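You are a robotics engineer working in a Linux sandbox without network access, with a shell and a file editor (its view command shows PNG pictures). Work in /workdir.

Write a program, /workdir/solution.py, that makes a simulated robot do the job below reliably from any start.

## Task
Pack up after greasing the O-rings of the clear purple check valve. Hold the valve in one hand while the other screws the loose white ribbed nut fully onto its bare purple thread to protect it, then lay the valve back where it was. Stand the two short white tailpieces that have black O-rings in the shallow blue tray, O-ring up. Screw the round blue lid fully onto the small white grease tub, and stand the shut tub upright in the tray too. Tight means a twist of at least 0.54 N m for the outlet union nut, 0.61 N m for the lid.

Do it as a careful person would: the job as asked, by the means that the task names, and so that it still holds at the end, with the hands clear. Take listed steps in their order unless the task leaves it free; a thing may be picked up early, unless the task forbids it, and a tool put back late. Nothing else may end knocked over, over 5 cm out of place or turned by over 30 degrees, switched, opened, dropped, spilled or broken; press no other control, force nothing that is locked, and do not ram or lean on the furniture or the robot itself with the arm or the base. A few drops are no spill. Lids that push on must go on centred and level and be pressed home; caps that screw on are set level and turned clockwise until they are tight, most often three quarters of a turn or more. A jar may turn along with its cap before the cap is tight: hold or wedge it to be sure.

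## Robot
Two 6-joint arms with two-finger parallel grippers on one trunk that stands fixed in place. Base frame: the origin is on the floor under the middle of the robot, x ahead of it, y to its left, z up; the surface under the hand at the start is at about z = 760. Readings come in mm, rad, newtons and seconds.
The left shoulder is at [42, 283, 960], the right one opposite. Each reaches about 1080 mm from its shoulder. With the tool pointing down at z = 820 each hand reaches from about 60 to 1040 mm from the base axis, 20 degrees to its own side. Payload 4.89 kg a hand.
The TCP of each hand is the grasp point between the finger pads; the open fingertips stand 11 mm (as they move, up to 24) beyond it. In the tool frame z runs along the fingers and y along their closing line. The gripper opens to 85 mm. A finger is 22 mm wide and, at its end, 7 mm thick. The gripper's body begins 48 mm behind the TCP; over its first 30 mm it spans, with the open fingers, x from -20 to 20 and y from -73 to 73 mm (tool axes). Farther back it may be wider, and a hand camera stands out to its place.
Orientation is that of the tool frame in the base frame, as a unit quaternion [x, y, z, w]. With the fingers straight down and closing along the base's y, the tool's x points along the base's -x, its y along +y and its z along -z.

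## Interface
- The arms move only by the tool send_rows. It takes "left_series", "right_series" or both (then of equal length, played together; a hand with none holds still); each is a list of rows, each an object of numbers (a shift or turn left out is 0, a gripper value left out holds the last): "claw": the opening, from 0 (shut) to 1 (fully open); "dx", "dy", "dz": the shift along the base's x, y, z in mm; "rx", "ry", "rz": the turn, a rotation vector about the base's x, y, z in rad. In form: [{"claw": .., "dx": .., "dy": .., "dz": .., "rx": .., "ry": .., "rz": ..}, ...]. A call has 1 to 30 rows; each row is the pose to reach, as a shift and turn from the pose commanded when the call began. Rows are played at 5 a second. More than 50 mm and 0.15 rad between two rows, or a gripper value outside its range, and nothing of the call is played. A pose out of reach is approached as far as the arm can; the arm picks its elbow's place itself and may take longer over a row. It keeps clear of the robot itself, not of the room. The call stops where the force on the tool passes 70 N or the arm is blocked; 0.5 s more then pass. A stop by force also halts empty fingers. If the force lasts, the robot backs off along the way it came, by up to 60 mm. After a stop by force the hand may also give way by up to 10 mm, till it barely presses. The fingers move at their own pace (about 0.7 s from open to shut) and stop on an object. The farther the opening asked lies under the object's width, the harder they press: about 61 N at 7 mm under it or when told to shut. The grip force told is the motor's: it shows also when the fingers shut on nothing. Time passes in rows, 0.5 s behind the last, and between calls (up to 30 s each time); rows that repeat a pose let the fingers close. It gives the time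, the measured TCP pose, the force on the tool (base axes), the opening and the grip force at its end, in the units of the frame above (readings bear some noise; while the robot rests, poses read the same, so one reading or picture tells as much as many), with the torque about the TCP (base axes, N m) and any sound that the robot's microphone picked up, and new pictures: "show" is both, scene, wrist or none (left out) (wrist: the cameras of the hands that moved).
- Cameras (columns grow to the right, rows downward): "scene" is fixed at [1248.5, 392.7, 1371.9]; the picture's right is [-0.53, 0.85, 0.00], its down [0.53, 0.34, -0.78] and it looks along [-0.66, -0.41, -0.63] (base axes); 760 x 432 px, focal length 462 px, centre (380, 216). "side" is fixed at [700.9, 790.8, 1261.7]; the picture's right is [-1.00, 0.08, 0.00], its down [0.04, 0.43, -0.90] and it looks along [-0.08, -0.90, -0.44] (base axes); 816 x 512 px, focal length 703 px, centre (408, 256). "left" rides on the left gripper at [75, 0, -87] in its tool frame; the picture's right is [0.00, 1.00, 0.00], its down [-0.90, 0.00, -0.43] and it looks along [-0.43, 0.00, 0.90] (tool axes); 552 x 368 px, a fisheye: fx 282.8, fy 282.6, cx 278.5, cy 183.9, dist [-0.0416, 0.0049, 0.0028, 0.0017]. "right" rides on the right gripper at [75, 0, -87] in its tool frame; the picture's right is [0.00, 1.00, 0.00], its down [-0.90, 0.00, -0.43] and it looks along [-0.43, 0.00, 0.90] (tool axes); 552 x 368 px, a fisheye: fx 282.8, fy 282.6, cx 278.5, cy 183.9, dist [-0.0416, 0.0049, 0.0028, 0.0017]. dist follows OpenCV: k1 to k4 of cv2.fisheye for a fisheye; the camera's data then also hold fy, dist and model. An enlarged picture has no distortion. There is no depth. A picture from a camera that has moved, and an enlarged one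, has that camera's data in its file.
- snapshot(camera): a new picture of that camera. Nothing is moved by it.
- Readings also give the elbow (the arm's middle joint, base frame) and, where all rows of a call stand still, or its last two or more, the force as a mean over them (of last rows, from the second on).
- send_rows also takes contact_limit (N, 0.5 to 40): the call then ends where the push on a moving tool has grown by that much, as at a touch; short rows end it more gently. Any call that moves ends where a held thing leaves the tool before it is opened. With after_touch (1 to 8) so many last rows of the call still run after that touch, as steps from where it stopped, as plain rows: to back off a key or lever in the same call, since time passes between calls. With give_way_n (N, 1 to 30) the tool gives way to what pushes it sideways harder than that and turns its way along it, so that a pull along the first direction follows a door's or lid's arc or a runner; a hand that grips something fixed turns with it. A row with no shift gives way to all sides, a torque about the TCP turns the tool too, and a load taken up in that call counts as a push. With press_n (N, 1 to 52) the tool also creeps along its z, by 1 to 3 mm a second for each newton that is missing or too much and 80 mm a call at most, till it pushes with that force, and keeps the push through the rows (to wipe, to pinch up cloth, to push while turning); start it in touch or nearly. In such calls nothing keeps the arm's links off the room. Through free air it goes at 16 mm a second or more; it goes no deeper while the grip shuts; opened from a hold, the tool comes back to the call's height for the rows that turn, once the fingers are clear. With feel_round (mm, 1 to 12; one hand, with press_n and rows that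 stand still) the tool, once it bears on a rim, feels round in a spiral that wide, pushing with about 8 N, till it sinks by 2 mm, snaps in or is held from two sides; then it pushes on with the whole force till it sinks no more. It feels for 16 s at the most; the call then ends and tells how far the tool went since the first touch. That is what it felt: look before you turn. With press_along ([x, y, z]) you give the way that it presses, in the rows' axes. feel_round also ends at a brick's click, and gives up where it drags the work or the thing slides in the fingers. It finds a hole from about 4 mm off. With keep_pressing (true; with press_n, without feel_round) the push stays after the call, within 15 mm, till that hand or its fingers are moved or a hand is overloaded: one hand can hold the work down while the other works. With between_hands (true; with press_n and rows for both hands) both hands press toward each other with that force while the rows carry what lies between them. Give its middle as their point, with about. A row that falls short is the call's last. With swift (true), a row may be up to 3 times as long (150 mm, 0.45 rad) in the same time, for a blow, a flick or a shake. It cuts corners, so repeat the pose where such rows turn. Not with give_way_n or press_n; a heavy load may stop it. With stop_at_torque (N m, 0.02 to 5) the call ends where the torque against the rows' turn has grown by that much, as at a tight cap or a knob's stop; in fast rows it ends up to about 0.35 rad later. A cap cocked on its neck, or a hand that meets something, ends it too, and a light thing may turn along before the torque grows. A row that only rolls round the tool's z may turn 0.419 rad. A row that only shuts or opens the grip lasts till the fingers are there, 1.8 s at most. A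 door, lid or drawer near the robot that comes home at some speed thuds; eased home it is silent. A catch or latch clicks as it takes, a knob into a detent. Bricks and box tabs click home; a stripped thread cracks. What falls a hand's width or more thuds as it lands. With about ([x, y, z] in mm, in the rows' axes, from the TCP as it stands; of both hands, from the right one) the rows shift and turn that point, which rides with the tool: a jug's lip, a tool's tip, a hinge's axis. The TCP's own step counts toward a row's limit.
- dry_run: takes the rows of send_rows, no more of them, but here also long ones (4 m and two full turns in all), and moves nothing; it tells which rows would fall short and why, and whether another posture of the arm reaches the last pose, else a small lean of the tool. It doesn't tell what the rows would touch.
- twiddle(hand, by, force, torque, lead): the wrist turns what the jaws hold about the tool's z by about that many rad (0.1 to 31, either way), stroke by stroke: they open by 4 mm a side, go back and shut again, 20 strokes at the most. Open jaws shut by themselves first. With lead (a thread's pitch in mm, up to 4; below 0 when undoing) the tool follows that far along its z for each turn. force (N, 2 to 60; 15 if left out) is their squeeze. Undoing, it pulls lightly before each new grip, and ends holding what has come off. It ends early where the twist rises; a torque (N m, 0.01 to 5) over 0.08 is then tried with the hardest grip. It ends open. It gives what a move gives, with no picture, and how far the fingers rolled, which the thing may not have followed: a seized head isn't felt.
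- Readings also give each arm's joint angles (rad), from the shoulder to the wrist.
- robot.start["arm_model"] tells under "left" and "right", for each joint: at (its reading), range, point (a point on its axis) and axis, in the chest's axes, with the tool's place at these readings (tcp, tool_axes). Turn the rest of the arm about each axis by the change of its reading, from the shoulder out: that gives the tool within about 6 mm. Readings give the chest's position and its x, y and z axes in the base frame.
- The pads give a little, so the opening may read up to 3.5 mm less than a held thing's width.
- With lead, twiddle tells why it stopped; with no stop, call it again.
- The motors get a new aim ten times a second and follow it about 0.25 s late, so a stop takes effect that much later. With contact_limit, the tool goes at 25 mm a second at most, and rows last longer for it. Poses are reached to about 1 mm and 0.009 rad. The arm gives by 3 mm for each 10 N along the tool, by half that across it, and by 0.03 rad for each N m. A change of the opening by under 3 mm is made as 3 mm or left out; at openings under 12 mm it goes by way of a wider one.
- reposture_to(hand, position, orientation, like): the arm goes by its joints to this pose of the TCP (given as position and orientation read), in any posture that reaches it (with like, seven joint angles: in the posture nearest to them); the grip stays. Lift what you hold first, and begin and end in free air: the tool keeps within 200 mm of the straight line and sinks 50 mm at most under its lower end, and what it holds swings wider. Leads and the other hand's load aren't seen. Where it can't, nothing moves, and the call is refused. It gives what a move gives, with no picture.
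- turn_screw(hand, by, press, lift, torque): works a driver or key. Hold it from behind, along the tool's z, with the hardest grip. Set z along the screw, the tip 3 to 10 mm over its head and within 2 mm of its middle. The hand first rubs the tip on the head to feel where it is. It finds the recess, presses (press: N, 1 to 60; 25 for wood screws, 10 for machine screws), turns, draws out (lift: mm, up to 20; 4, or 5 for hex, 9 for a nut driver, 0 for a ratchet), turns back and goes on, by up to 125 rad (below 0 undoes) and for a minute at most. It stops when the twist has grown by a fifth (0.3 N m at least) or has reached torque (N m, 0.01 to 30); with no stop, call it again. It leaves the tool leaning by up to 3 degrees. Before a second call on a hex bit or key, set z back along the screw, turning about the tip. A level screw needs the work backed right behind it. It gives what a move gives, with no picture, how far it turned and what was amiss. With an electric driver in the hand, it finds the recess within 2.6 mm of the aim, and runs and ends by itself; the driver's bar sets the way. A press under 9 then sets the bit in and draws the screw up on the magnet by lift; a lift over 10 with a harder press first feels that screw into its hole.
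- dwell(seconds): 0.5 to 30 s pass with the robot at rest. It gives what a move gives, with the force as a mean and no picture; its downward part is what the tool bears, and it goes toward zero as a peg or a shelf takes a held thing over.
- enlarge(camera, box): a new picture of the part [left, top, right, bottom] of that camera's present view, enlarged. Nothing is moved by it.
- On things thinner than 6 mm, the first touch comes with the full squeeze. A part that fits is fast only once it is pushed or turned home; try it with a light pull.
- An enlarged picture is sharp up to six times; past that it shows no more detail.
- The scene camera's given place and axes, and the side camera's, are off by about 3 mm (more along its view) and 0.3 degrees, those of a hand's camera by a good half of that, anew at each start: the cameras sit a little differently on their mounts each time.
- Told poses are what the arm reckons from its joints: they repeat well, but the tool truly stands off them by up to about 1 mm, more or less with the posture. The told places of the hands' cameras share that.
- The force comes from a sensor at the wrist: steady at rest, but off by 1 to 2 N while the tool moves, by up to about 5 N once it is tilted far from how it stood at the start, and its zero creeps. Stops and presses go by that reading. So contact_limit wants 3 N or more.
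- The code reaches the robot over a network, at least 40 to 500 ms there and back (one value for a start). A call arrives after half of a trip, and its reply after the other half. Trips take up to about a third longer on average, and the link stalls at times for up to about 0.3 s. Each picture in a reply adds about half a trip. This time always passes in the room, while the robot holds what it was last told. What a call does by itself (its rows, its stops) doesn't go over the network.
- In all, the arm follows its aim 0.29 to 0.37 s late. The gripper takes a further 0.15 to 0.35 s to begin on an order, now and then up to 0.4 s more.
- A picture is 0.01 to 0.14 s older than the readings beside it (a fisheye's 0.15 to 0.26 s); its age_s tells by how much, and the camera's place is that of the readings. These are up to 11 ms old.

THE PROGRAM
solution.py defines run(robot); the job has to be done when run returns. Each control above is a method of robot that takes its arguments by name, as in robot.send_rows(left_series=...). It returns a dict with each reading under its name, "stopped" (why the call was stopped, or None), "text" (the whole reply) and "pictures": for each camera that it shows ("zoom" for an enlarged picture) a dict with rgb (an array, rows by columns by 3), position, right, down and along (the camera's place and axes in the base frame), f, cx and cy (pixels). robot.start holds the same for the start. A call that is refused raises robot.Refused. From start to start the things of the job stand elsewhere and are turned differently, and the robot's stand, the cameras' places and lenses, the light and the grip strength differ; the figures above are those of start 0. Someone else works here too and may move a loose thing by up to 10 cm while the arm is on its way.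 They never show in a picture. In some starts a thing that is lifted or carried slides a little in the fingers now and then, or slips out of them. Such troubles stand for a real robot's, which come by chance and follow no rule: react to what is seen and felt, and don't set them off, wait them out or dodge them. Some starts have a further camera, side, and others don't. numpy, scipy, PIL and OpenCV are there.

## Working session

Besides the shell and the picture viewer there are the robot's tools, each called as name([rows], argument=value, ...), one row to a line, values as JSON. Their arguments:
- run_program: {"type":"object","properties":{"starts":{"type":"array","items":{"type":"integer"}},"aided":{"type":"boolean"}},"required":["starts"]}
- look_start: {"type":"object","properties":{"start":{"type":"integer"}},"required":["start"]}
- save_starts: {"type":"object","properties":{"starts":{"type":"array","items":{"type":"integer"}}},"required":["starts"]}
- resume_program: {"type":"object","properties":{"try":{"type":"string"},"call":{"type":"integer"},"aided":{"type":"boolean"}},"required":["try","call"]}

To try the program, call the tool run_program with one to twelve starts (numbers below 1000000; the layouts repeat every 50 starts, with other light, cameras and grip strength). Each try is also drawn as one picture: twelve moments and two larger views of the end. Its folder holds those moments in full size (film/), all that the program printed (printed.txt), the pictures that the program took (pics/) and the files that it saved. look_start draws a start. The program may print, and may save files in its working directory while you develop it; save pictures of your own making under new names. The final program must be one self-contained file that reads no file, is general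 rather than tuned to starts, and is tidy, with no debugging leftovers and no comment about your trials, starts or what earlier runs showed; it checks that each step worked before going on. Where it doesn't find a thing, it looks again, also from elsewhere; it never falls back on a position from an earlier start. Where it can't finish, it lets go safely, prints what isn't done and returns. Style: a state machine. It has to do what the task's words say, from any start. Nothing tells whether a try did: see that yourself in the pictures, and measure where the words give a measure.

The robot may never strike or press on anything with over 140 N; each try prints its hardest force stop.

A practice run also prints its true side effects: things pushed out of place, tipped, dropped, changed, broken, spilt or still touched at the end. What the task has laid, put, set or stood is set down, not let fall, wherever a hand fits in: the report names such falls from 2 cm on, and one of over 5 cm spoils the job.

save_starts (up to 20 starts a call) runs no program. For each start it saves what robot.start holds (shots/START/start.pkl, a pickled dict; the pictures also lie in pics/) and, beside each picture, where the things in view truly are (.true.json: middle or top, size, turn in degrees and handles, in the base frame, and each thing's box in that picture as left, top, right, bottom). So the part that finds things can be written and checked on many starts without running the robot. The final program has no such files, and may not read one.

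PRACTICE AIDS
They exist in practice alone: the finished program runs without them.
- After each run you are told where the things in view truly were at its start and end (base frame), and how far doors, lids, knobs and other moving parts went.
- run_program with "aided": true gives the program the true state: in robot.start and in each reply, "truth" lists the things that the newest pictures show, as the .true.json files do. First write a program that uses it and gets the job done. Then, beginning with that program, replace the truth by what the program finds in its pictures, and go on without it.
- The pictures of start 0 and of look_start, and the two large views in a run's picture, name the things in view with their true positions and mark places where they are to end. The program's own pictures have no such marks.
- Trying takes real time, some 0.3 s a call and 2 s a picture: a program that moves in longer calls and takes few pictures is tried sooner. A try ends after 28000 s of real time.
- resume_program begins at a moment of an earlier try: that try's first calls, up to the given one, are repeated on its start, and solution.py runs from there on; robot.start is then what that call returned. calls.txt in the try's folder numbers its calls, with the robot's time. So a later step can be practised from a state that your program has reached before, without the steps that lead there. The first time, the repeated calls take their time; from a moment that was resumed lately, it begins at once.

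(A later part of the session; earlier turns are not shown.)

```bash
cd /workdir && cat src/c_fit.py src/d_arm.py
```

```text
# ---------------------------------------------------------------- outlines

# An edge of a round part. "face" is a circle on an end face, "rim" the part of an end's border
# that stands out against the background, "flank" the two sides of a cylinder. `more` is the way
# the end faces (+1 or -1), or where the flank ends. `sign` tells whether the layer rises (+1)
# or falls (-1) outward across the edge, or may do either (0).
Edge = namedtuple("Edge", "shape height more radius layer sign")

OUTLINES = {
    "nut": [Edge("face", 29.0, 1, 22.0, "light", 1)],
    "held nut": [Edge("face", 29.0, 1, 22.0, "light", 0), Edge("rim", 0.0, -1, 29.5, "light", 0),
                 Edge("rim", 27.0, 1, 29.0, "light", 0)],
    "tailpiece": [Edge("face", 32.0, 1, 14.4, "light", 1), Edge("face", 32.0, 1, 19.3, "light", -1),
                  Edge("face", 32.0, 1, 22.3, "light", 1)],
    "open tub": [Edge("face", 43.0, 1, 21.8, "light", 1), Edge("rim", 43.0, 1, 24.3, "light", -1)],
    "lid": [Edge("rim", 14.5, 1, 26.7, "blue", -1), Edge("rim", 0.0, -1, 26.7, "blue", -1),
            Edge("flank", 2.0, 13.0, 26.7, "blue", -1)],
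    "tub": [Edge("rim", 46.0, 1, 26.7, "blue", -1), Edge("rim", 31.5, -1, 26.7, "blue", -1)],
    "valve": [Edge("flank", -32.0, 32.0, 30.0, "light", 1), Edge("flank", 46.0, 60.0, 26.2, "light", 1),
              Edge("flank", 37.0, 42.0, 21.0, "light", 1), Edge("flank", -42.0, -37.0, 21.0, "light", 1),
              Edge("rim", 62.0, 1, 25.5, "light", 1)],
    "valve end": [Edge("rim", 60.5, 1, 26.5, "light", 1), Edge("face", 63.0, 1, 16.0, "light", -1)],
    "tray": [Edge("tray", 20.0, 1, (85.0, 60.0), "blue", -1), Edge("tray", 0.0, -1, (85.0, 60.0), "blue", -1)],
}

Fit = namedtuple("Fit", "pose support")


def edge_points(edge, eye):
    """Points, tangents and outward normals of what shows of an edge, in the part's axes."""
    if edge.shape == "flank":
        half = np.arccos(min(1.0, edge.radius / np.hypot(eye[0], eye[1])))
        heights = np.arange(edge.height, edge.more + 0.1, 2.5)
        normals = np.repeat([heading(bearing(eye) + half), heading(bearing(eye) - half)], len(heights), axis=0)
        return normals * edge.radius + np.tile(heights, 2)[:, None] * Z, np.tile(Z, (len(normals), 1)), normals
    if edge.shape == "tray":
        normals = np.repeat([X, Y, -X, -Y], 15, axis=0)
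        points = (normals + np.cross(Z, normals) * np.tile(np.linspace(-0.8, 0.8, 15), 4)[:, None]) * [*edge.radius, 0]
    else:
        normals = np.array([heading(a) for a in np.arange(60) * np.pi / 30])
        points = normals * edge.radius
    points = points + edge.height * Z
    face_shows = (eye[2] - edge.height) * edge.more > 0
    wall_shows = np.sum(normals * (eye - points), axis=1) > 0
    shows = np.full(len(points), face_shows) if edge.shape == "face" else wall_shows != face_shows
    return points[shows], np.cross(Z, normals)[shows], normals[shows]


def find_edges(view, kind, pose, reach, hidden):
    """Outline points, their normals in the picture, and how far (mm) along these the edge lies."""
    eye = pose.inverse().place(view.eye)
    step = min(0.25, reach / 8)
    steps = np.arange(-reach - 3 * step, reach + 3.01 * step, step)
    rows = []
    for edge in OUTLINES[kind]:
        points, tangents, normals = edge_points(edge, eye)
        if hidden is not None:
            keep = ~hidden(pose.place(points))
            points, tangents, normals = points[keep], tangents[keep], normals[keep]
        if not len(points):
            continue
        world = pose.place(points)
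        pixels = view.project(world)
        across = unit((view.project(pose.place(points + 0.05 * tangents)) - pixels) @ [[0.0, 1.0], [-1.0, 0.0]] + 1e-12)
        across *= np.sign(np.sum(across * (view.project(pose.place(points + 0.05 * normals)) - pixels), axis=1))[:, None]
        scale = view.pixels_per_mm(world)
        profile = view.sample(edge.layer, pixels[:, None] + steps[:, None] * (across * scale[:, None])[:, None])
        slope = cv2.GaussianBlur(np.gradient(profile, step, axis=1), (0, 1), 0.2 / step)
        inside = ~np.isnan(slope[:, len(steps) // 2])
        slope = np.nan_to_num(np.abs(slope) if edge.sign == 0 else slope * edge.sign)
        peaks = np.zeros_like(slope)
        peaks[:, 1:-1] = np.where((slope[:, 1:-1] >= slope[:, :-2]) & (slope[:, 1:-1] > slope[:, 2:]), slope[:, 1:-1], 0)
        best = np.argmax(np.sqrt(np.maximum(peaks, 0)) * np.exp(-0.5 * (steps / reach) ** 2), axis=1).clip(1, len(steps) - 2)
        before, top, after = (slope[np.arange(len(best)), best + k] for k in (-1, 0, 1))
        offset = steps[best] + step * np.clip(0.5 * (after - before) / (2 * top - before - after + 1e-9), -1, 1)
        offset[peaks[np.arange(len(best)), best] < 0.035] = np.nan
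        rows.append((world[inside], across[inside] / scale[inside, None], offset[inside]))
    return [np.concatenate(column) for column in zip(*rows)]


def fit(view, kind, guess, play, frame=np.eye(3), reach=5.0, hidden=None, close=0.6):
    """Move the part from the guess till its outline lies on the picture's edges.

    play: how far it is likely to be off, along and about the axes of frame. The support is
    the share of the outline that has an edge closer than `close`.
    """
    play = np.asarray(play, float)
    change = np.zeros(6)

    def posed(c):
        return Pose(guess.at + frame @ c[:3], rot(frame @ c[3:]) @ guess.axes)

    for width in np.geomspace(reach, 1.5 * close, 6):
        pose = posed(change)
        world, across, offset = find_edges(view, kind, pose, width, hidden)
        seen = ~np.isnan(offset)
        if seen.sum() < 15:
            return Fit(guess, 0.0)
        world, across, offset = world[seen], across[seen], offset[seen]
        moves = [np.tile(axis, (len(world), 1)) for axis in frame.T] + [np.cross(axis, world - pose.at) for axis in frame.T]
        pixels = view.project(world)
        slopes = np.stack([np.sum((view.project(world + 1e-3 * m) - pixels) * across, axis=1) / 1e-3 for m in moves], 1) * play
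        step = np.zeros(6)
        for _ in range(6):
            weight = 20.0 / len(offset) / (0.15 * width) ** 2 / (1 + ((offset - slopes @ step) / (0.4 * width)) ** 2) ** 2
            step = np.linalg.solve(slopes.T @ (slopes * weight[:, None]) + np.eye(6),
                                   slopes.T @ (weight * offset) - change / np.maximum(play, 1e-9))
        change = change + step * play
    pose = posed(change)
    offset = find_edges(view, kind, pose, 2.5 * close, hidden)[2]
    return Fit(pose, float(np.sum(np.abs(np.nan_to_num(offset, nan=9.0)) < close) / max(len(offset), 30)))


def purple_share(view, valve, start, end):
    """How much of the valve's near side is purple between two places along its axis."""
    eye = valve.inverse().place(view.eye)
    points = [[22.0 * heading(bearing(eye) + a) + s * Z for a in np.linspace(-0.8, 0.8, 9)]
              for s in np.linspace(start, end, 7)]
    return float(np.mean(np.nan_to_num(view.sample("purple", view.project(valve.place(points)))) > 0.06))


def measure(view, kind, guess):
    """Fit a thing that rests on the table, or in the tray, near the guess."""
    if kind == "tray":
        return fit(view, kind, guess, [10, 10, 1, 0, 0, 0.1], reach=14.0, close=1.2)
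    if kind != "valve":
        return fit(view, kind, guess, [6, 6, 2, 0, 0, 0], reach=4.0)
    fits = []
    for way in (guess.z, -guess.z):
        for back in np.arange(-24.0, 33.0, 8.0):
            pose, support = fit(view, kind, standing(guess.at - back * way, way), [8, 8, 1, 0, 0, 0.15], close=1.0)
            ends = purple_share(view, pose, 48, 60) - purple_share(view, pose, -72, -54)
            fits.append(Fit(pose, support * np.clip(0.3 + ends, 0, 1)))
    return max(fits, key=lambda f: f.support)


# ---------------------------------------------------------------- arms

FULL_OPENING = 85.0
ROLL_LIMIT = 2.85           # how far the last joint is used, either way
CRUISE = TABLE + 135.0      # an empty hand travels at this height or above it


class Mishap(Exception):
    """A step did not work out; the job goes on from a new look at the bench."""


def tip_length(opening):
    """How far the fingertips stand beyond the TCP."""
    return np.sqrt(57.8 ** 2 - (opening / 2 - 5.4) ** 2) - 33.4


class Kinematics:
    def __init__(self, model, chest):
        self.used = [i for i, axis in enumerate(model["axis"]) if np.any(axis)]
        self.rest = np.array(model["at"])[self.used]
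        self.limits = np.array(model["range"])[self.used] + [0.1, -0.1]
        self.limits[2, 0] = 0.27            # keep the elbow a little bent
        self.points = chest.place(np.array(model["point"])[self.used])
        self.axes = unit(np.array(model["axis"])[self.used] @ chest.axes.T)
        self.tool = chest * Pose(np.array(model["tcp"]), rot(rotvec(np.array(model["tool_axes"]).T)))

    def forward(self, joints):
        """The tool's pose, and a point on and the direction of each joint's axis."""
        moved = Pose(np.zeros(3), np.eye(3))
        points, axes = [], []
        for turn, point, axis in zip(rot(self.axes * (joints - self.rest)[:, None]), self.points, self.axes):
            points.append(moved.place(point))
            axes.append(moved.axes @ axis)
            moved = moved * Pose(point - turn @ point, turn)
        return moved * self.tool, np.array(points), np.array(axes)

    def solve(self, target):
        """Joint angles for the pose, with the elbow up and the wrist outward, or None."""
        joints = self.rest.copy()
        for _ in range(30):
            pose, points, axes = self.forward(joints)
            error = np.r_[(target.at - pose.at) / 300, np.cross(pose.z, target.z)]
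            jacobian = np.vstack([np.cross(axes, pose.at - points).T / 300, axes.T - np.outer(pose.z, axes @ pose.z)])[:, :5]
            if np.abs(error).max() < 1e-3:
                roll = rotvec(target.axes @ pose.axes.T) @ axes[5]
                joints[5] = (joints[5] + roll + np.pi) % (2 * np.pi) - np.pi
                return joints if np.all((joints > self.limits[:, 0]) & (joints < self.limits[:, 1])) else None
            step = np.linalg.solve(jacobian.T @ jacobian + 1e-3 * np.eye(5), jacobian.T @ error)
            joints[:5] += step * min(1.0, 0.6 / np.abs(step).max())
            joints[2] = max(joints[2], 0.15)
        return None


class Link:
    """The robot, with its newest readings."""

    def __init__(self, robot):
        self.robot = robot
        self.readings = robot.start

    def call(self, control, **arguments):
        try:
            reply = getattr(self.robot, control)(**arguments)
        except self.robot.Refused as refusal:
            raise Mishap(f"{control} was refused: {refusal}") from refusal
        if "left_position" in reply:
            self.readings = reply
        return reply

    def picture(self, camera, box=None):
        if box is None:
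            return self.call("snapshot", camera=camera)["pictures"][camera]
        return self.call("enlarge", camera=camera, box=box)["pictures"]["zoom"]


class Hand:
    def __init__(self, link, name):
        start = link.robot.start
        self.link, self.name = link, name
        self.side = 1.0 if name == "left" else -1.0
        chest = Pose(np.array(start["chest position"]), np.array(start["chest axes"]).T)
        self.arm = Kinematics(start["arm_model"][name], chest)
        self.base = self.arm.points[0]
        self.roll_sense = np.sign(self.arm.axes[5] @ self.arm.tool.z)
        self.lens = start["pictures"][name]
        self.mount = self.pose.inverse() * Camera(self.lens).pose
        self.camera_error = np.zeros(3)     # told minus true place of the camera, in the tool's axes
        self.load = None                    # the thing in the fingers
        self.grip = None                    # its pose in the tool's axes

    def reading(self, name):
        return np.array(self.link.readings[f"{self.name}_{name}"], float)

    @property
    def pose(self):
        return Pose(self.reading("position"), Rotation.from_quat(self.reading("orientation")).as_matrix())

    @property
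    def joints(self):
        return self.reading("joint angles")[self.arm.used]

    @property
    def opening(self):
        return float(self.reading("opening"))

    @property
    def roll(self):
        """The last joint's angle, growing as the tool turns a right-hand thread on."""
        return self.roll_sense * self.joints[5]

    def with_roll(self, pose, roll):
        """The pose turned about the tool's z so that the last joint stands at that roll."""
        for turn in (0.0, 1.0):
            turned = Pose(pose.at, pose.axes @ rot(Z * turn))
            joints = self.arm.solve(turned)
            if joints is not None:
                return Pose(pose.at, turned.axes @ rot(Z * (roll - self.roll_sense * joints[5])))
        raise Mishap(f"the {self.name} hand cannot reach {pose.at.round()}")

    def look(self, point=None, radius=None):
        """The hand camera's view: whole, or enlarged round the point."""
        box = None if point is None else Camera(self.lens, self.pose * self.mount).box(point, radius)
        return View(self.link.picture(self.name, box), self.pose.axes @ self.camera_error)

    def send(self, rows, **options):
        """Play rows; returns why they were stopped, if they were."""
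        stopped = self.link.call("send_rows", **{f"{self.name}_series": rows}, **options)["stopped"]
        if self.load and self.opening < self.load.part.width - 12:
            raise Mishap(f"the {self.load.name} slipped out of the {self.name} hand")
        return stopped

    def play(self, poses, opening=None, settle=1, **options):
        """Go through the poses, one a row, and rest at the last for some rows."""
        poses = list(poses) + [poses[-1]] * settle
        for first in range(0, len(poses), 30):
            origin, turn, rows = self.pose, np.zeros(3), []
            for pose in poses[first:first + 30]:
                turn, before = rotvec(pose.axes @ origin.axes.T), turn
                if np.linalg.norm(turn - before) > np.pi:
                    turn = turn - 2 * np.pi * unit(turn)
                rows.append(dict(zip(("dx", "dy", "dz", "rx", "ry", "rz"), map(float, (*(pose.at - origin.at), *turn)))))
                if opening is not None:
                    rows[-1]["claw"] = float(np.clip(opening / FULL_OPENING, 0, 1))
            stopped = self.send(rows, **options)
            if stopped:
                return stopped
        return None

    def line(self, start, end, step):
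        """Poses along a straight line; a large turn is made the way that the joints allow."""
        turn = rotvec(end.axes @ start.axes.T)
        shares = np.linspace(0, 1, 17)
        joints = [self.arm.solve(start), self.arm.solve(end)] if np.linalg.norm(turn) > 0.4 else None
        if joints is None:
            axes = [rot(u * turn) @ start.axes for u in shares]
        elif joints[1] is None:
            raise Mishap(f"the {self.name} hand cannot reach {end.at.round()}")
        else:
            first = self.joints if joints[0] is None else joints[0]
            axes = [self.arm.forward(first + u * (joints[1] - first))[0].axes for u in shares]
            axes[0], axes[-1] = start.axes, end.axes
        turns = [rotvec(b @ a.T) for a, b in zip(axes, axes[1:])]
        count = int(max(1, np.ceil(np.linalg.norm(end.at - start.at) / step),
                        np.ceil(16 * np.linalg.norm(turns, axis=1).max() / 0.13)))
        poses = []
        for u in np.arange(1, count + 1) / count:
            k = min(int(16 * u), 15)
            poses.append(Pose(start.at + u * (end.at - start.at), rot((16 * u - k) * turns[k]) @ axes[k]))
        return poses

    def move(self, *targets, opening=None, settle=1):
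        """Straight lines through free air."""
        poses, start = [], self.pose
        for target in targets:
            poses += self.line(start, target, 30.0 if self.load else 42.0)
            start = target
        stopped = self.play(poses, opening, settle)
        if stopped or np.linalg.norm(self.pose.at - start.at) > 8:
            raise Mishap(f"the {self.name} hand did not get to {start.at.round()}: {stopped}")

    def travel(self, target, height=CRUISE, **options):
        """Rise to the height if need be, cross over, and come down to the target."""
        ends = [pose.shifted(Z * (height - pose.at[2])) for pose in (self.pose, target) if pose.at[2] < height - 3]
        self.move(*ends, target, **options)

    def align(self, target, tolerance=0.3):
        """Go to a pose nearby and trim away what is left of the error."""
        for _ in range(3):
            self.move(target, settle=2)
            if np.linalg.norm(self.pose.at - target.at) < tolerance:
                break

    def feel(self, target, limit=5.0):
        """Go slowly toward the target; tells whether something was touched on the way."""
        return bool(self.play(self.line(self.pose, target, 4.0), contact_limit=limit))

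    def fingers(self, opening):
        self.play([self.pose], opening)

    def twist(self, by, step, **options):
        """Roll about the tool's z; returns how far it went and whether it was stopped."""
        begun, z, count = self.roll, self.pose.z, int(np.ceil(abs(by) / step))
        rows = [dict(zip(("rx", "ry", "rz"), map(float, z * by * k / count))) for k in range(1, count + 1)]
        stopped = self.send(rows, **options)
        return self.roll - begun, bool(stopped)

    def torque(self):
        """The twist about the tool's z at rest; positive where it resists screwing on."""
        self.link.call("dwell", seconds=0.5)
        return float(-self.reading("ft_torque") @ self.pose.z)

    def let_go(self, margin=11.0):
        self.load = self.grip = None
        self.fingers(self.opening + margin)
```

```bash
cd /workdir && cat src/e_room.py dev/t_plan.py dev/data.py dev/pics.py dev/sheet.py
```

```text
# ---------------------------------------------------------------- things and the room between them

# width: between the fingers. radius, height: the room it takes. pinch: where the pads take it,
# above its foot. tips: how far above its foot the fingertips stay.
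Part = namedtuple("Part", "width radius height pinch tips")

PARTS = {
    "valve": Part(60.5, 31.0, 61.0, 30.5, 12.0),
    "nut": Part(61.5, 31.5, 29.0, 14.5, 3.5),
    "tailpiece": Part(49.4, 25.0, 32.0, 29.0, 17.0),
    "lid": Part(54.0, 27.0, 15.0, 8.0, 2.0),
    "open tub": Part(48.6, 32.0, 43.0, 37.0, 30.0),
    "tub": Part(54.0, 32.0, 46.5, 39.5, 31.5),
    "tray": Part(120.0, 0.0, 20.0, 0.0, 0.0),
}
TRAY_INSIDE = np.array([82.0, 57.0])    # half length and half width
TRAY_FLOOR = 4.0
VALVE_ENDS = (-76.0, 63.0)              # along its axis, from the middle of its body
VALVE_PINCH = 10.0
TILTS = np.radians([0, 6, 12, 18, 24, 29, 34, 39, 45])


class Thing:
    def __init__(self, name, kind):
        self.name, self.kind = name, kind
        self.pose = None        # unknown till it has been spotted

    @property
    def part(self):
        return PARTS[self.kind]

    @property
    def top(self):
        return self.pose.at if self.kind == "valve" else self.pose.place(self.part.height * Z)

    def posts(self):
        """Upright cylinders (x, y, radius, top) that cover the thing."""
        part, pose = self.part, self.pose
        if self.kind == "valve":
            return [(*pose.place(s * Z)[:2], part.radius + 2, pose.at[2] + part.radius) for s in np.linspace(-58, 52, 7)]
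        if self.kind == "tray":
            u, v = TRAY_INSIDE + 1.5
            rim = [(a, b, 0) for a in np.linspace(-u, u, 29) for b in (-v, v)]
            rim += [(a, b, 0) for a in (-u, u) for b in np.linspace(-v, v, 21)]
            return [(*point[:2], 2.0, TABLE + part.height) for point in pose.place(rim)]
        return [(*pose.at[:2], part.radius, pose.at[2] + part.height)]


def find_clutter(views):
    """Posts for whatever coloured or dark stands on the bench: the space that no view sees through."""
    plain = []
    for view in views:
        odd = ((view.layers["colour"] > 0.3) | (view.layers["light"] < -0.9)).astype(np.uint8)
        view.layers["odd"] = cv2.morphologyEx(odd, cv2.MORPH_CLOSE, np.ones((9, 9), np.uint8)).astype(np.float32)
    heights = np.arange(15.0, 170.0, 10.0)
    for height in heights:
        points = grid(BENCH, 6.0, height)
        odd = np.array([view.sample("odd", view.project(points)) for view in views])
        plain.append(np.any(odd < 0.3, axis=0) | (np.sum(odd >= 0.3, axis=0) < 2))
    solid = ~np.array(plain)
    tops = np.max(solid * heights[:, None, None], axis=0)
    keep = solid[:7].any(axis=0) & (solid.sum(axis=0) > 1)
    return np.c_[points[keep][:, :2], np.full(keep.sum(), 6.0), TABLE + tops[keep] + 12.0]


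def clearance(balls, posts):
    """The smallest gap between balls (x, y, z, radius) that come down from above and the posts."""
    beside = np.linalg.norm(balls[:, None, :2] - posts[None, :, :2], axis=2) - posts[:, 2]
    above = balls[:, 2, None] - posts[:, 3]
    gaps = np.where(above > 0, np.hypot(np.maximum(beside, 0), above), beside) - balls[:, 3, None]
    return float(np.min(gaps, initial=100.0))


def hand_balls(hand, pose, joints, opening):
    """Balls that outline the fingers, the gripper with its camera, and the wrist."""
    tip, half = tip_length(opening), opening / 2
    quarter = [(11, half, tip_length(opening - 10), 0), (11, half + 7, tip, 0), (0, half + 7, tip, 0),
               (6, half + 10, tip - 22, 6), (6, half + 17, tip - 45, 9), (8, half + 19, -60, 12), (8, 22, -60, 12)]
    balls = [(i * x, j * y, z, r) for x, y, z, r in quarter for i in (-1, 1) for j in (-1, 1)]
    balls = np.array(balls + [(0, 0, -110, 42), (0, 0, -170, 42), (78, 0, -92, 24), (-48, 0, -105, 32)], float)
    balls[:, :3] = pose.place(balls[:, :3])
    _, points, axes = hand.arm.forward(joints)
    wrist = [points[5], points[4], points[3], (points[3] + points[4]) / 2, (2 * points[3] + points[2]) / 3]
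    return np.vstack([balls, np.c_[wrist, np.full(5, 58.0)]])


def pinch_pose(part, foot, axes):
    """The tool's pose with these axes on a part that stands at foot."""
    tilt = angle(axes[:, 2], -Z)
    depth = max(4.5, (part.pinch - part.tips - 11.0 * np.sin(tilt)) / np.cos(tilt))
    return Pose(foot + part.pinch * Z - (tip_length(part.width) - depth) * axes[:, 2], axes)


def best_pose(hand, poses, opening, posts):
    """Of the poses that the hand can come down to, the freest and handiest, as (cost, pose)."""
    best = np.inf, None
    for pose in poses:
        joints = hand.arm.solve(pose)
        if joints is None or hand.arm.solve(pose.shifted(75.0 * Z)) is None:
            continue
        near = posts[np.linalg.norm(posts[:, :2] - pose.at[:2], axis=1) < 420]
        gap = clearance(hand_balls(hand, pose, joints, opening), near)
        cost = (max(0.0, 16 - gap) + 5 * max(0.0, 2 - gap) + 12 * max(0.0, 0.55 - joints[2])
                + 0.5 * abs(joints[5] - hand.joints[5]))
        if cost < best[0]:
            best = cost, pose
    return best


def headings(hand, point, tilt):
    """Headings worth trying: any for an upright tool, outward ones for a leaning one."""
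    outward = bearing(point - hand.base)
    return outward + np.radians(np.arange(-180, 180, 15) if tilt < 0.05 else np.arange(-75, 76, 12.5))


def tilt_needed(hand, points):
    """About how far the tool has to lean outward to reach down to the points."""
    reaches = np.hypot(800 + 100 * np.cos(TILTS) + 242 * np.sin(TILTS), 133)
    distance = np.linalg.norm(points[..., :2] - hand.base[:2], axis=-1)
    return np.interp(distance, np.r_[reaches, reaches[-1] + 100], np.r_[TILTS, 4.0])


def plan_slots(tray, jobs, posts):
    """Places in the tray for the jobs (part, hand, greatest tilt), in their order.

    They keep off the walls, off each other and off the posts, leave room for the fingers,
    and need as little lean of the tool as may be.
    """
    random = np.random.default_rng(0)
    margins = np.array([[part.radius - (3.5 if part is PARTS["tailpiece"] else 0)] for part, _, _ in jobs])
    room = TRAY_INSIDE - margins
    places = random.uniform(-1, 1, (6000, len(jobs), 2)) * room
    for spread in (12.0, 6.0, 3.0, 1.5, 0.0):
        spots = tray.place(np.pad(places, ((0, 0), (0, 0), (0, 1))))[..., :2]
        gaps = list(np.min(room - np.abs(places), axis=2).T + 2.0)
        cost = np.zeros(len(places))
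        others = [(post[:2], post[2]) for post in posts]
        for k, (part, hand, greatest) in enumerate(jobs):
            spot = spots[:, k]
            tilt = tilt_needed(hand, spot)
            cost += 9 * tilt + 80 * np.maximum(0, tilt - min(greatest, 0.62))
            gaps += [np.linalg.norm(spot - at, axis=1) - part.radius - radius for at, radius in others]
            if others:
                outward = bearing((tray.at - hand.base))
                sides = [(part.width / 2 + 7) * heading(outward + np.pi / 2 + a)[:2] for a in np.radians([-30, -15, 15, 30])]
                gaps.append(np.max([np.min([np.linalg.norm(spot + s * side - at, axis=1) - radius - 8
                                            for at, radius in others for s in (-1, 1)], axis=0) for side in sides], axis=0))
            others.append((spot, part.radius))
        cost += np.sum(np.exp(np.minimum((9.0 - np.array(gaps)) / 2.5, 20)), axis=0)
        order = np.argsort(cost)
        places = np.repeat(places[order[:60]], 50, axis=0)
        places = np.clip(places + random.normal(0, 1, places.shape) * spread, -room, room)
    return [level(spot, TRAY_FLOOR) for spot in spots[order[0]]]


def free_spot(wish, posts, reach=90.0, enough=110.0):
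    """A place on the table near the wish that is far from the posts."""
    points = grid(around(wish, reach), 10.0, 0.0).reshape(-1, 3)
    gaps = np.min(np.linalg.norm(points[:, None, :2] - posts[:, :2], axis=2) - posts[:, 2], axis=1, initial=enough)
    return points[np.argmax(gaps - 0.25 * np.linalg.norm(points[:, :2] - wish[:2], axis=1))]


import sys,time; sys.path.insert(0,'/workdir/dev')
from data import *
exec(''.join(open(f'/workdir/src/{f}.py').read() for f in ('a_head','b_vision','c_fit','d_arm','e_room')))
class R: pass
for n in (0,6,37,18,20,32):
    s,P,T=start(n); r=R(); r.start=s; link=Link(r); L,Rt=Hand(link,'left'),Hand(link,'right')
    tray=Thing('tray','tray'); tray.pose=Pose(level(P['tray']),rot(Z*np.radians(T['parts tray']['yaw'])))
    t=time.time()
    hs=[min((L,Rt),key=lambda h:max(tilt_needed(h,P[k]),tilt_needed(h,P['tray']))) for k in ('tail1','tail2')]
    jobs=[(PARTS['tailpiece'],hs[0],9),(PARTS['tailpiece'],hs[1],9),(PARTS['tub'],L,9)]
    sl=plan_slots(tray.pose,jobs,[])
    print(n,[h.name for h in hs],[tray.pose.inverse().place(x)[:2].round().tolist() for x in sl],[round(float(np.degrees(tilt_needed(j[1],x)))) for j,x in zip(jobs,sl)],round(time.time()-t,2))
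    posts=tray.posts()
    t=time.time(); cl=find_clutter([View(p) for p in s['pictures'].values()]); near=cl[np.linalg.norm(cl[:,:2]-P['sign'][:2],axis=1)<70]
    print('   clutter',len(cl),len(near),near[:,3].max(),round(time.time()-t,2))
    for (part,h,_),x in zip(jobs,sl):
        t=time.time(); out=[]
        for tilt in TILTS:
            c,p=best_pose(h,[pinch_pose(part,x,aim(y,tilt,tilt>0)) for y in headings(h,x,tilt)],part.width+11,np.vstack([posts,near]))
            out.append(round(c,1))
        print('   ',[float(o) for o in out],round(time.time()-t,2))
        posts.append((x[0],x[1],part.radius,x[2]+part.height))
import json,pickle,numpy as np
def start(n):
    s=pickle.load(open(f'/workdir/shots/{n}/start.pkl','rb')); T={}
    for c in s['pictures']:
        for t in json.load(open(f'/workdir/shots/{n}/pics/000_{c}.true.json'))['things']: T[t['name']]=t
    g=lambda k:np.array(T[k].get('centre',T[k].get('top')))
    V=g('clear check valve')
    P=dict(valve=V,nut=np.r_[V[:2]+[172,-31],789],tail1=np.r_[g('outlet tailpiece')[:2],792],tail2=np.r_[g('inlet tailpiece')[:2],792],lid=np.r_[g('lid')[:2],775],tub=np.r_[g('grease tub')[:2],803],tray=g('parts tray'),sign=g('red desk sign'))
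    return s,P,T
import cv2,glob
def pic(run,name):
    f=glob.glob(f'/workdir/runs/{run}/pics/{name}.json')[0]
    c={k:(np.array(v) if isinstance(v,list) else v) for k,v in json.load(open(f)).items()}
    c['rgb']=cv2.imread(f[:-4]+'png')[:,:,::-1].copy(); return c
import sys,glob,cv2
sys.path.insert(0,'/workdir/dev')
from sheet import sheet
d=glob.glob(f'/workdir/runs/{sys.argv[1]}*')[0]; cols=int(sys.argv[2]); H=int(sys.argv[3]); ims=[]
for pat in sys.argv[4:]:
    for f in sorted(glob.glob(f'{d}/{pat}.png')) or sorted(glob.glob(f'{d}/pics/{pat}.png')):
        im=cv2.imread(f)[:,:,::-1]; im=cv2.resize(im,None,fx=H/im.shape[0],fy=H/im.shape[0],interpolation=cv2.INTER_AREA).copy()
        cv2.putText(im,f.split('/')[-1][:-4],(4,16),0,0.5,(255,255,0),1); ims.append(im)
sheet(ims,cols,'/workdir/view/a.png'); print(len(ims))
import pickle,sys,cv2,numpy as np
def sheet(ims,cols,out,scale=1):
    h=max(i.shape[0] for i in ims); w=max(i.shape[1] for i in ims)
    rows=(len(ims)+cols-1)//cols
    S=np.zeros((rows*h,cols*w,3),np.uint8)
    for k,i in enumerate(ims):
        S[k//cols*h:k//cols*h+i.shape[0],k%cols*w:k%cols*w+i.shape[1]]=i
    if scale!=1: S=cv2.resize(S,None,fx=scale,fy=scale,interpolation=cv2.INTER_AREA)
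    cv2.imwrite(out,S[:,:,::-1])
if __name__=='__main__':
    cam=sys.argv[1]; ims=[]
    for n in range(int(sys.argv[2]),int(sys.argv[3])):
        s=pickle.load(open(f'shots/{n}/start.pkl','rb'))
        im=s['pictures'][cam]['rgb'].copy()
        cv2.putText(im,str(n),(5,25),0,0.9,(255,255,0),2); ims.append(im)
    sheet(ims,3,'view/s.png',0.85)
```

```bash
cd /workdir && cat dev/base.py dev/e1.py dev/e2.py dev/e3.py; cat runs/005_start0/printed.txt | cut -c1-260 | head -90
```

```text
import numpy as np, pickle
from scipy.spatial.transform import Rotation as Rot
Z = np.array([0., 0., 1.])
DOWN = np.diag([-1., 1., -1.])
def rot(v):
    return Rot.from_rotvec(v).as_matrix()
def rotvec(m):
    return Rot.from_matrix(m).as_rotvec()
def aim(yaw, tilt=0., flip=False):
    """fingers lean by tilt toward the heading yaw; the camera is behind, or ahead if flip"""
    m = rot(Z*yaw) @ rot([0, -tilt, 0]) @ DOWN
    return m @ rot(Z*np.pi) if flip else m
class Kin:
    def __init__(s, model, chest, axes):
        keep = [i for i, a in enumerate(model['axis']) if np.any(a)]
        s.keep = keep
        A = np.array(axes).T
        s.at = np.array(model['at'])[keep]; s.range = np.array(model['range'])[keep]
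        s.point = np.array(model['point'])[keep] @ A.T + chest
        s.axis = np.array(model['axis'])[keep] @ A.T; s.axis /= np.linalg.norm(s.axis, axis=1)[:, None]
        s.tcp = A @ model['tcp'] + chest; s.R = Rot.from_matrix(A @ np.array(model['tool_axes']).T).as_matrix()
    def fk(s, q):
        R = np.eye(3); t = np.zeros(3); pts = []; ax = []
        for m, p, a in zip(rot(s.axis*(q-s.at)[:, None]), s.point, s.axis):
            pts.append(R@p+t); ax.append(R@a)
            t = t+R@(p-m@p); R = R@m
        return R@s.tcp+t, R@s.R, np.array(pts), np.array(ax)
    def ik(s, p, R, q):
        q = np.array(q, float)
        for _ in range(60):
            p0, R0, pts, ax = s.fk(q)
            e = np.r_[(p-p0)/300, rotvec(R@R0.T)]
            if np.abs(e).max() < 5e-4:
                q[5] = (q[5]+np.pi) % (2*np.pi)-np.pi
                return q
            J = np.vstack([np.cross(ax, p0-pts).T/300, ax.T])
            d = np.linalg.solve(J.T@J+1e-4*np.eye(6), J.T@e)
            q += d*min(1, 0.5/np.abs(d).max())
            q[2] = max(q[2], 0.05)
        return None
class Bot:
    def __init__(s, robot):
        s.robot = robot; s.r = robot.start; s.truth = {}
        m = robot.start.get('arm_model') or pickle.load(open('/workdir/shots/0/start.pkl','rb'))['arm_model']
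        s.kin = {h: Kin(m[h], np.array(s.r['chest position']), s.r['chest axes']) for h in ('left', 'right')}
        s.note(s.r)
    def note(s, r):
        if 'left_position' in r: s.r = r
        t = r.get('truth')
        if t:
            for x in (t['things'] if isinstance(t, dict) else t): s.truth[x['name']] = x
        return r
    def pose(s, h):
        return np.array(s.r[h+'_position']), Rot.from_quat(s.r[h+'_orientation']).as_matrix()
    def q(s, h):
        return np.array(s.r[h+'_joint angles'])[s.kin[h].keep]
    def log(s, tag, h):
        r = s.r; extra = [l for l in r['text'].split('\n') if not l.startswith(('left', 'right', 'chest', 'time_s'))]
        print(f"[{tag}] t={r['time_s']} {h} p={r[h+'_position']} F={r[h+'_ft_force']} T={r[h+'_ft_torque']} o={r[h+'_opening']} g={r[h+'_grip_force']} q={np.round(s.q(h),2).tolist()} {extra}")
    def rows(s, h, rows, tag='rows', **kw):
        r = s.note(s.robot.send_rows(**{h+'_series': rows}, **kw)); s.log(tag, h); return r
    def move(s, h, p, R=None, step=45., turn=0.13, claw=None, tag='move', **kw):
        p0, R0 = s.pose(h); p = np.array(p, float); R = R0 if R is None else R
        k = s.kin[h]; q0 = s.q(h); q1 = k.ik(p, R, q0)
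        if q1 is None: raise RuntimeError('no ik %s' % p)
        if np.linalg.norm(rotvec(R@R0.T)) < 0.6:
            ori = lambda u: rot(u*rotvec(R@R0.T))@R0; ang = np.linalg.norm(rotvec(R@R0.T))
        else:
            ori = lambda u: k.fk(q0+u*(q1-q0))[1] if u < 1 else R
            us = np.linspace(0, 1, 21); ms = [ori(u) for u in us]
            ang = 20*max(np.linalg.norm(rotvec(b@a.T)) for a, b in zip(ms, ms[1:]))
        n = int(max(1, np.ceil(np.linalg.norm(p-p0)/step), np.ceil(ang/turn)))
        path = [(p0+(p-p0)*i/n, ori(i/n)) for i in range(1, n+1)]
        while path:
            part, path = path[:29], path[29:]
            a, B = s.pose(h)
            rows = [dict(zip(('dx', 'dy', 'dz', 'rx', 'ry', 'rz'), map(float, np.r_[x-a, rotvec(m@B.T)]))) for x, m in part]
            if claw is not None:
                for w in rows: w['claw'] = claw
            r = s.rows(h, rows+rows[-1:], tag, **kw)
            if r['stopped']: break
        return r
    def claw(s, h, c):
        return s.rows(h, [{'claw': c}]*3, 'claw')
    def roll(s, h, ang, step=0.3, **kw):
        z = s.pose(h)[1][:, 2]; n = int(np.ceil(abs(ang)/step))
        return s.rows(h, [dict(zip(('rx', 'ry', 'rz'), map(float, z*ang*i/n))) for i in range(1, n+1)], 'roll', **kw)
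    def snap(s, c):
        return s.note(s.robot.snapshot(camera=c))['pictures'][c]
    def zoom(s, c, pic, P, mm):
        d = np.asarray(P, float)-pic['position']; x, y, z = d@pic['right'], d@pic['down'], d@pic['along']
        if 'dist' in pic:
            r = np.hypot(x, y)+1e-9; th = np.arctan2(r, z); k = pic['dist']; td = th*(1+k[0]*th**2+k[1]*th**4)
            u, v = pic['cx']+pic['f']*td*x/r, pic['cy']+pic['f']*td*y/r
        else: u, v = pic['cx']+pic['f']*x/z, pic['cy']+pic['f']*y/z
        w = mm*pic['f']/np.linalg.norm(d); H, W = pic['rgb'].shape[:2]
        return s.note(s.robot.enlarge(camera=c, box=[int(max(0, u-w)), int(max(0, v-w)), int(min(W, u+w)), int(min(H, v+w))]))['pictures']['zoom']
    def tr(s, *names):
        for n in names:
            t = s.truth.get(n); print('   TRUTH', n, t and (t.get('centre'), t.get('yaw'), t.get('tilt'), t.get('foot_top_z')))
def run(robot):
    b = Bot(robot); L, R_ = 'left', 'right'
    V = np.array([691., -54, 790.5]); yaw = np.radians(21); ax = np.array([np.cos(yaw), np.sin(yaw), 0])
    N = np.array([863., -85, 760])
    G = V+10*ax
    b.move(L, G+100*Z, aim(yaw)); b.move(L, G, step=30); b.claw(L, 0)
    b.move(L, G+160*Z, step=25)
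    W = np.array([640., 20, 960])
    b.move(L, W, aim(np.radians(-35), np.pi/2), show='both')
    side = robot.start['pictures']['side']
    b.zoom('side', side, W, 200); b.tr('clear check valve')
    top = W+55*Z
    b.move(R_, top+[20, 0, 90], aim(0), show='wrist'); b.zoom(R_, b.r['pictures'][R_], top, 50)
    b.move(R_, [N[0], N[1], 1100], aim(np.radians(20))) if 0 else None
    b.move(R_, [780, -150, 1080], aim(np.radians(20)))
    b.move(R_, N+120*Z); b.move(R_, N+23*Z, step=30); b.claw(R_, 0)
    b.move(R_, N+120*Z, step=25, show='wrist'); b.zoom(R_, b.r['pictures'][R_], b.pose(R_)[0], 50)
    b.move(R_, [780, -150, 1080])
    b.move(R_, top+[0, 0, 60], aim(0), show='both'); b.zoom(R_, b.r['pictures'][R_], top+30*Z, 60)
    b.tr('clear check valve', 'outlet union nut')
    b.roll(R_, -2.2)
    b.move(R_, top+[0, 0, 30])
    b.zoom('side', side, top, 70)
    b.move(R_, top+[0, 0, 0], step=4, contact_limit=6); b.log('', L)
    b.zoom('side', side, top, 70); b.tr('clear check valve', 'outlet union nut')
    b.roll(R_, 5.0, step=0.2, press_n=8, stop_at_torque=0.9); b.log('', L)
    b.zoom('side', side, top, 70); b.tr('clear check valve', 'outlet union nut')
    b.note(robot.twiddle(hand=R_, by=12, force=30, torque=0.9, lead=3)); b.log('twiddle', R_); b.log('', L)
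    b.zoom('side', side, top, 70); b.tr('clear check valve', 'outlet union nut')
def run(robot):
    b = Bot(robot); L, R_ = 'left', 'right'
    side = b.snap('side'); top=np.array([640.,20,1015])
    for k in range(2):
        r=b.note(robot.twiddle(hand=R_, by=12, force=30, torque=0.8, lead=3)); b.log('twiddle', R_); b.log('', L)
        print({k:v for k,v in r.items() if not k.startswith(('left','right','chest','text','truth'))})
        b.zoom('side', side, top, 70); b.tr('clear check valve', 'outlet union nut')
        if r['fingers rolled']<11: break
    b.claw(R_,0)
    for k in range(6):
        b.roll(R_, 0.05, step=0.05); b.log('', L)
    b.zoom('side', side, top, 70); b.tr('clear check valve', 'outlet union nut')
    print(b.truth['outlet union nut'], b.truth['inlet union nut'])
def run(robot):
    b = Bot(robot); L, R_ = 'left', 'right'
    side = robot.start['pictures']['side']
    lid=np.array(b.truth['lid']['centre']); lid[2]=760
    tub=np.array(b.truth['grease tub']['centre']); tub[2]=760
    h = L if tub[1]>-100 else R_
    b.move(h, lid+120*Z, aim(0), show='wrist'); b.tr('lid'); lid[:2]=b.truth['lid']['centre'][:2]
    b.move(h, lid+22.5*Z, step=30); b.claw(h, 0)
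    b.move(h, lid+110*Z, step=25, show='wrist'); b.tr('lid'); b.zoom(h, b.r['pictures'][h], b.pose(h)[0]-10*Z, 50)
    b.move(h, tub+110*Z, aim(0), show='wrist'); b.tr('lid', 'grease tub'); tub[:2]=b.truth['grease tub']['centre'][:2]
    q6=b.q(h)[5]; s=1 if h==R_ else -1
    b.roll(h, -2.8-s*q6, step=0.4)
    b.move(h, tub+72*Z)
    b.move(h, tub+45*Z, step=4, contact_limit=6)
    b.zoom('side', side, tub+40*Z, 60); b.tr('lid', 'grease tub')
    for k in range(4):
        b.roll(h, 1.35, step=0.15, press_n=10 if k<2 else 30, stop_at_torque=0.8)
        b.zoom('side', side, tub+40*Z, 60); b.tr('lid', 'grease tub')
    b.roll(h, 0.3, step=0.04, press_n=50, stop_at_torque=0.9)
    b.zoom('side', side, tub+40*Z, 60); b.tr('lid', 'grease tub')
[twiddle] t=140.7 right p=[640.8, 20.4, 1014.2] F=[-0.2, 0.0, 0.0] T=[-0.01, -0.02, 0.02] o=76.0 g=0.0 q=[0.46, 0.57, 1.15, 1.72, 1.56, 1.61] ['fingers rolled: 5.463', 'strokes: 4', 'stopped: the twist at the wrist rose to the torque asked for']
[] t=140.7 left p=[640.5, 20.0, 958.4] F=[3.7, -2.1, -0.8] T=[0.08, 0.22, -0.09] o=59.9 g=58.9 q=[0.3, 0.87, 1.96, 4.4, 1.26, -0.0] ['fingers rolled: 5.463', 'strokes: 4', 'stopped: the twist at the wrist rose to the torque asked for']
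{'stopped': 'the twist at the wrist rose to the torque asked for', 'time_s': 140.7, 'fingers rolled': 5.463, 'strokes': 4, 'pictures': {}}
   TRUTH {'name': 'clear check valve', 'centre': [640.0, 21.0, 947.0], 'size': [61.0, 61.0, 192.0], 'yaw': 51.0, 'tilt': 1, 'foot_top_z': [851.0, 1044.0]}
   TRUTH {'name': 'outlet union nut', 'centre': [640.0, 20.0, 1009.0], 'size': [61.0, 61.0, 29.0], 'yaw': -97.0, 'tilt': 1, 'foot_top_z': [994.0, 1024.0]}
[claw] t=143.1 right p=[640.8, 20.3, 1014.6] F=[-1.0, 0.2, 0.5] T=[-0.06, -0.1, 0.02] o=61.6 g=59.6 q=[0.46, 0.57, 1.15, 1.71, 1.56, 1.61] []
[roll] t=144.4 right p=[640.5, 20.0, 1014.6] F=[-0.8, -0.4, 0.5] T=[-0.08, -0.2, 0.81] o=61.6 g=60.1 q=[0.46, 0.57, 1.15, 1.71, 1.56, 1.64] []
[] t=144.4 left p=[640.3, 19.7, 958.3] F=[3.6, -1.4, -0.6] T=[0.14, 0.46, -0.86] o=59.9 g=58.9 q=[0.29, 0.87, 1.96, 4.4, 1.23, 0.0] []
[roll] t=145.5 right p=[640.5, 20.0, 1014.7] F=[-1.3, -0.7, 2.9] T=[-0.12, -0.1, 1.02] o=61.6 g=59.8 q=[0.46, 0.57, 1.15, 1.71, 1.56, 1.68] []
[] t=145.5 left p=[640.0, 19.2, 958.4] F=[4.2, -0.9, -3.6] T=[0.08, 0.29, -1.05] o=59.9 g=58.8 q=[0.3, 0.87, 1.96, 4.4, 1.25, 0.0] []
[roll] t=146.6 right p=[640.4, 19.8, 1014.8] F=[-1.1, -1.4, 3.2] T=[0.06, 0.03, 1.02] o=61.6 g=59.8 q=[0.46, 0.57, 1.15, 1.71, 1.56, 1.73] []
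[] t=146.6 left p=[639.9, 19.0, 958.5] F=[4.2, -1.1, -3.6] T=[0.0, 0.17, -1.05] o=59.9 g=58.8 q=[0.3, 0.87, 1.96, 4.4, 1.25, 0.0] []
[roll] t=147.8 right p=[640.2, 20.1, 1014.7] F=[-1.7, -1.3, 2.8] T=[0.05, 0.07, 1.24] o=61.6 g=60.6 q=[0.46, 0.57, 1.15, 1.71, 1.56, 1.77] []
[] t=147.8 left p=[640.1, 18.9, 958.5] F=[5.1, -0.9, -3.6] T=[0.03, 0.26, -1.33] o=59.9 g=58.9 q=[0.3, 0.87, 1.96, 4.4, 1.24, 0.0] []
[roll] t=148.9 right p=[640.5, 20.5, 1014.9] F=[-3.3, -2.4, 2.2] T=[-0.02, -0.03, 1.41] o=61.6 g=60.1 q=[0.46, 0.58, 1.14, 1.7, 1.56, 1.82] []
[] t=148.9 left p=[640.3, 19.1, 958.6] F=[6.3, 0.2, -3.1] T=[-0.02, 0.32, -1.49] o=59.9 g=58.1 q=[0.3, 0.87, 1.96, 4.4, 1.23, 0.0] []
[roll] t=149.9 right p=[640.4, 20.1, 1015.0] F=[-3.0, -2.4, 1.9] T=[0.04, -0.03, 1.57] o=61.6 g=59.5 q=[0.46, 0.57, 1.15, 1.71, 1.56, 1.86] []
[] t=149.9 left p=[640.0, 18.9, 958.9] F=[6.7, 0.7, -2.5] T=[-0.01, 0.34, -1.77] o=60.5 g=58.3 q=[0.29, 0.87, 1.96, 4.4, 1.22, 0.0] []
   TRUTH {'name': 'clear check valve', 'centre': [639.0, 21.0, 947.0], 'size': [61.0, 61.0, 192.0], 'yaw': 43.0, 'tilt': 1, 'foot_top_z': [851.0, 1044.0]}
   TRUTH {'name': 'outlet union nut', 'centre': [640.0, 21.0, 1009.0], 'size': [61.0, 61.0, 29.0], 'yaw': -111.0, 'tilt': 1, 'foot_top_z': [994.0, 1024.0]}
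{'name': 'outlet union nut', 'centre': [640.0, 21.0, 1009.0], 'size': [61.0, 61.0, 29.0], 'yaw': -111.0, 'tilt': 1, 'foot_top_z': [994.0, 1024.0]} {'name': 'inlet union nut', 'centre': [638.0, 20.0, 886.0], 'size': [61.0, 61.0, 29.0], 'yaw': -137.0, 'tilt': 17
```

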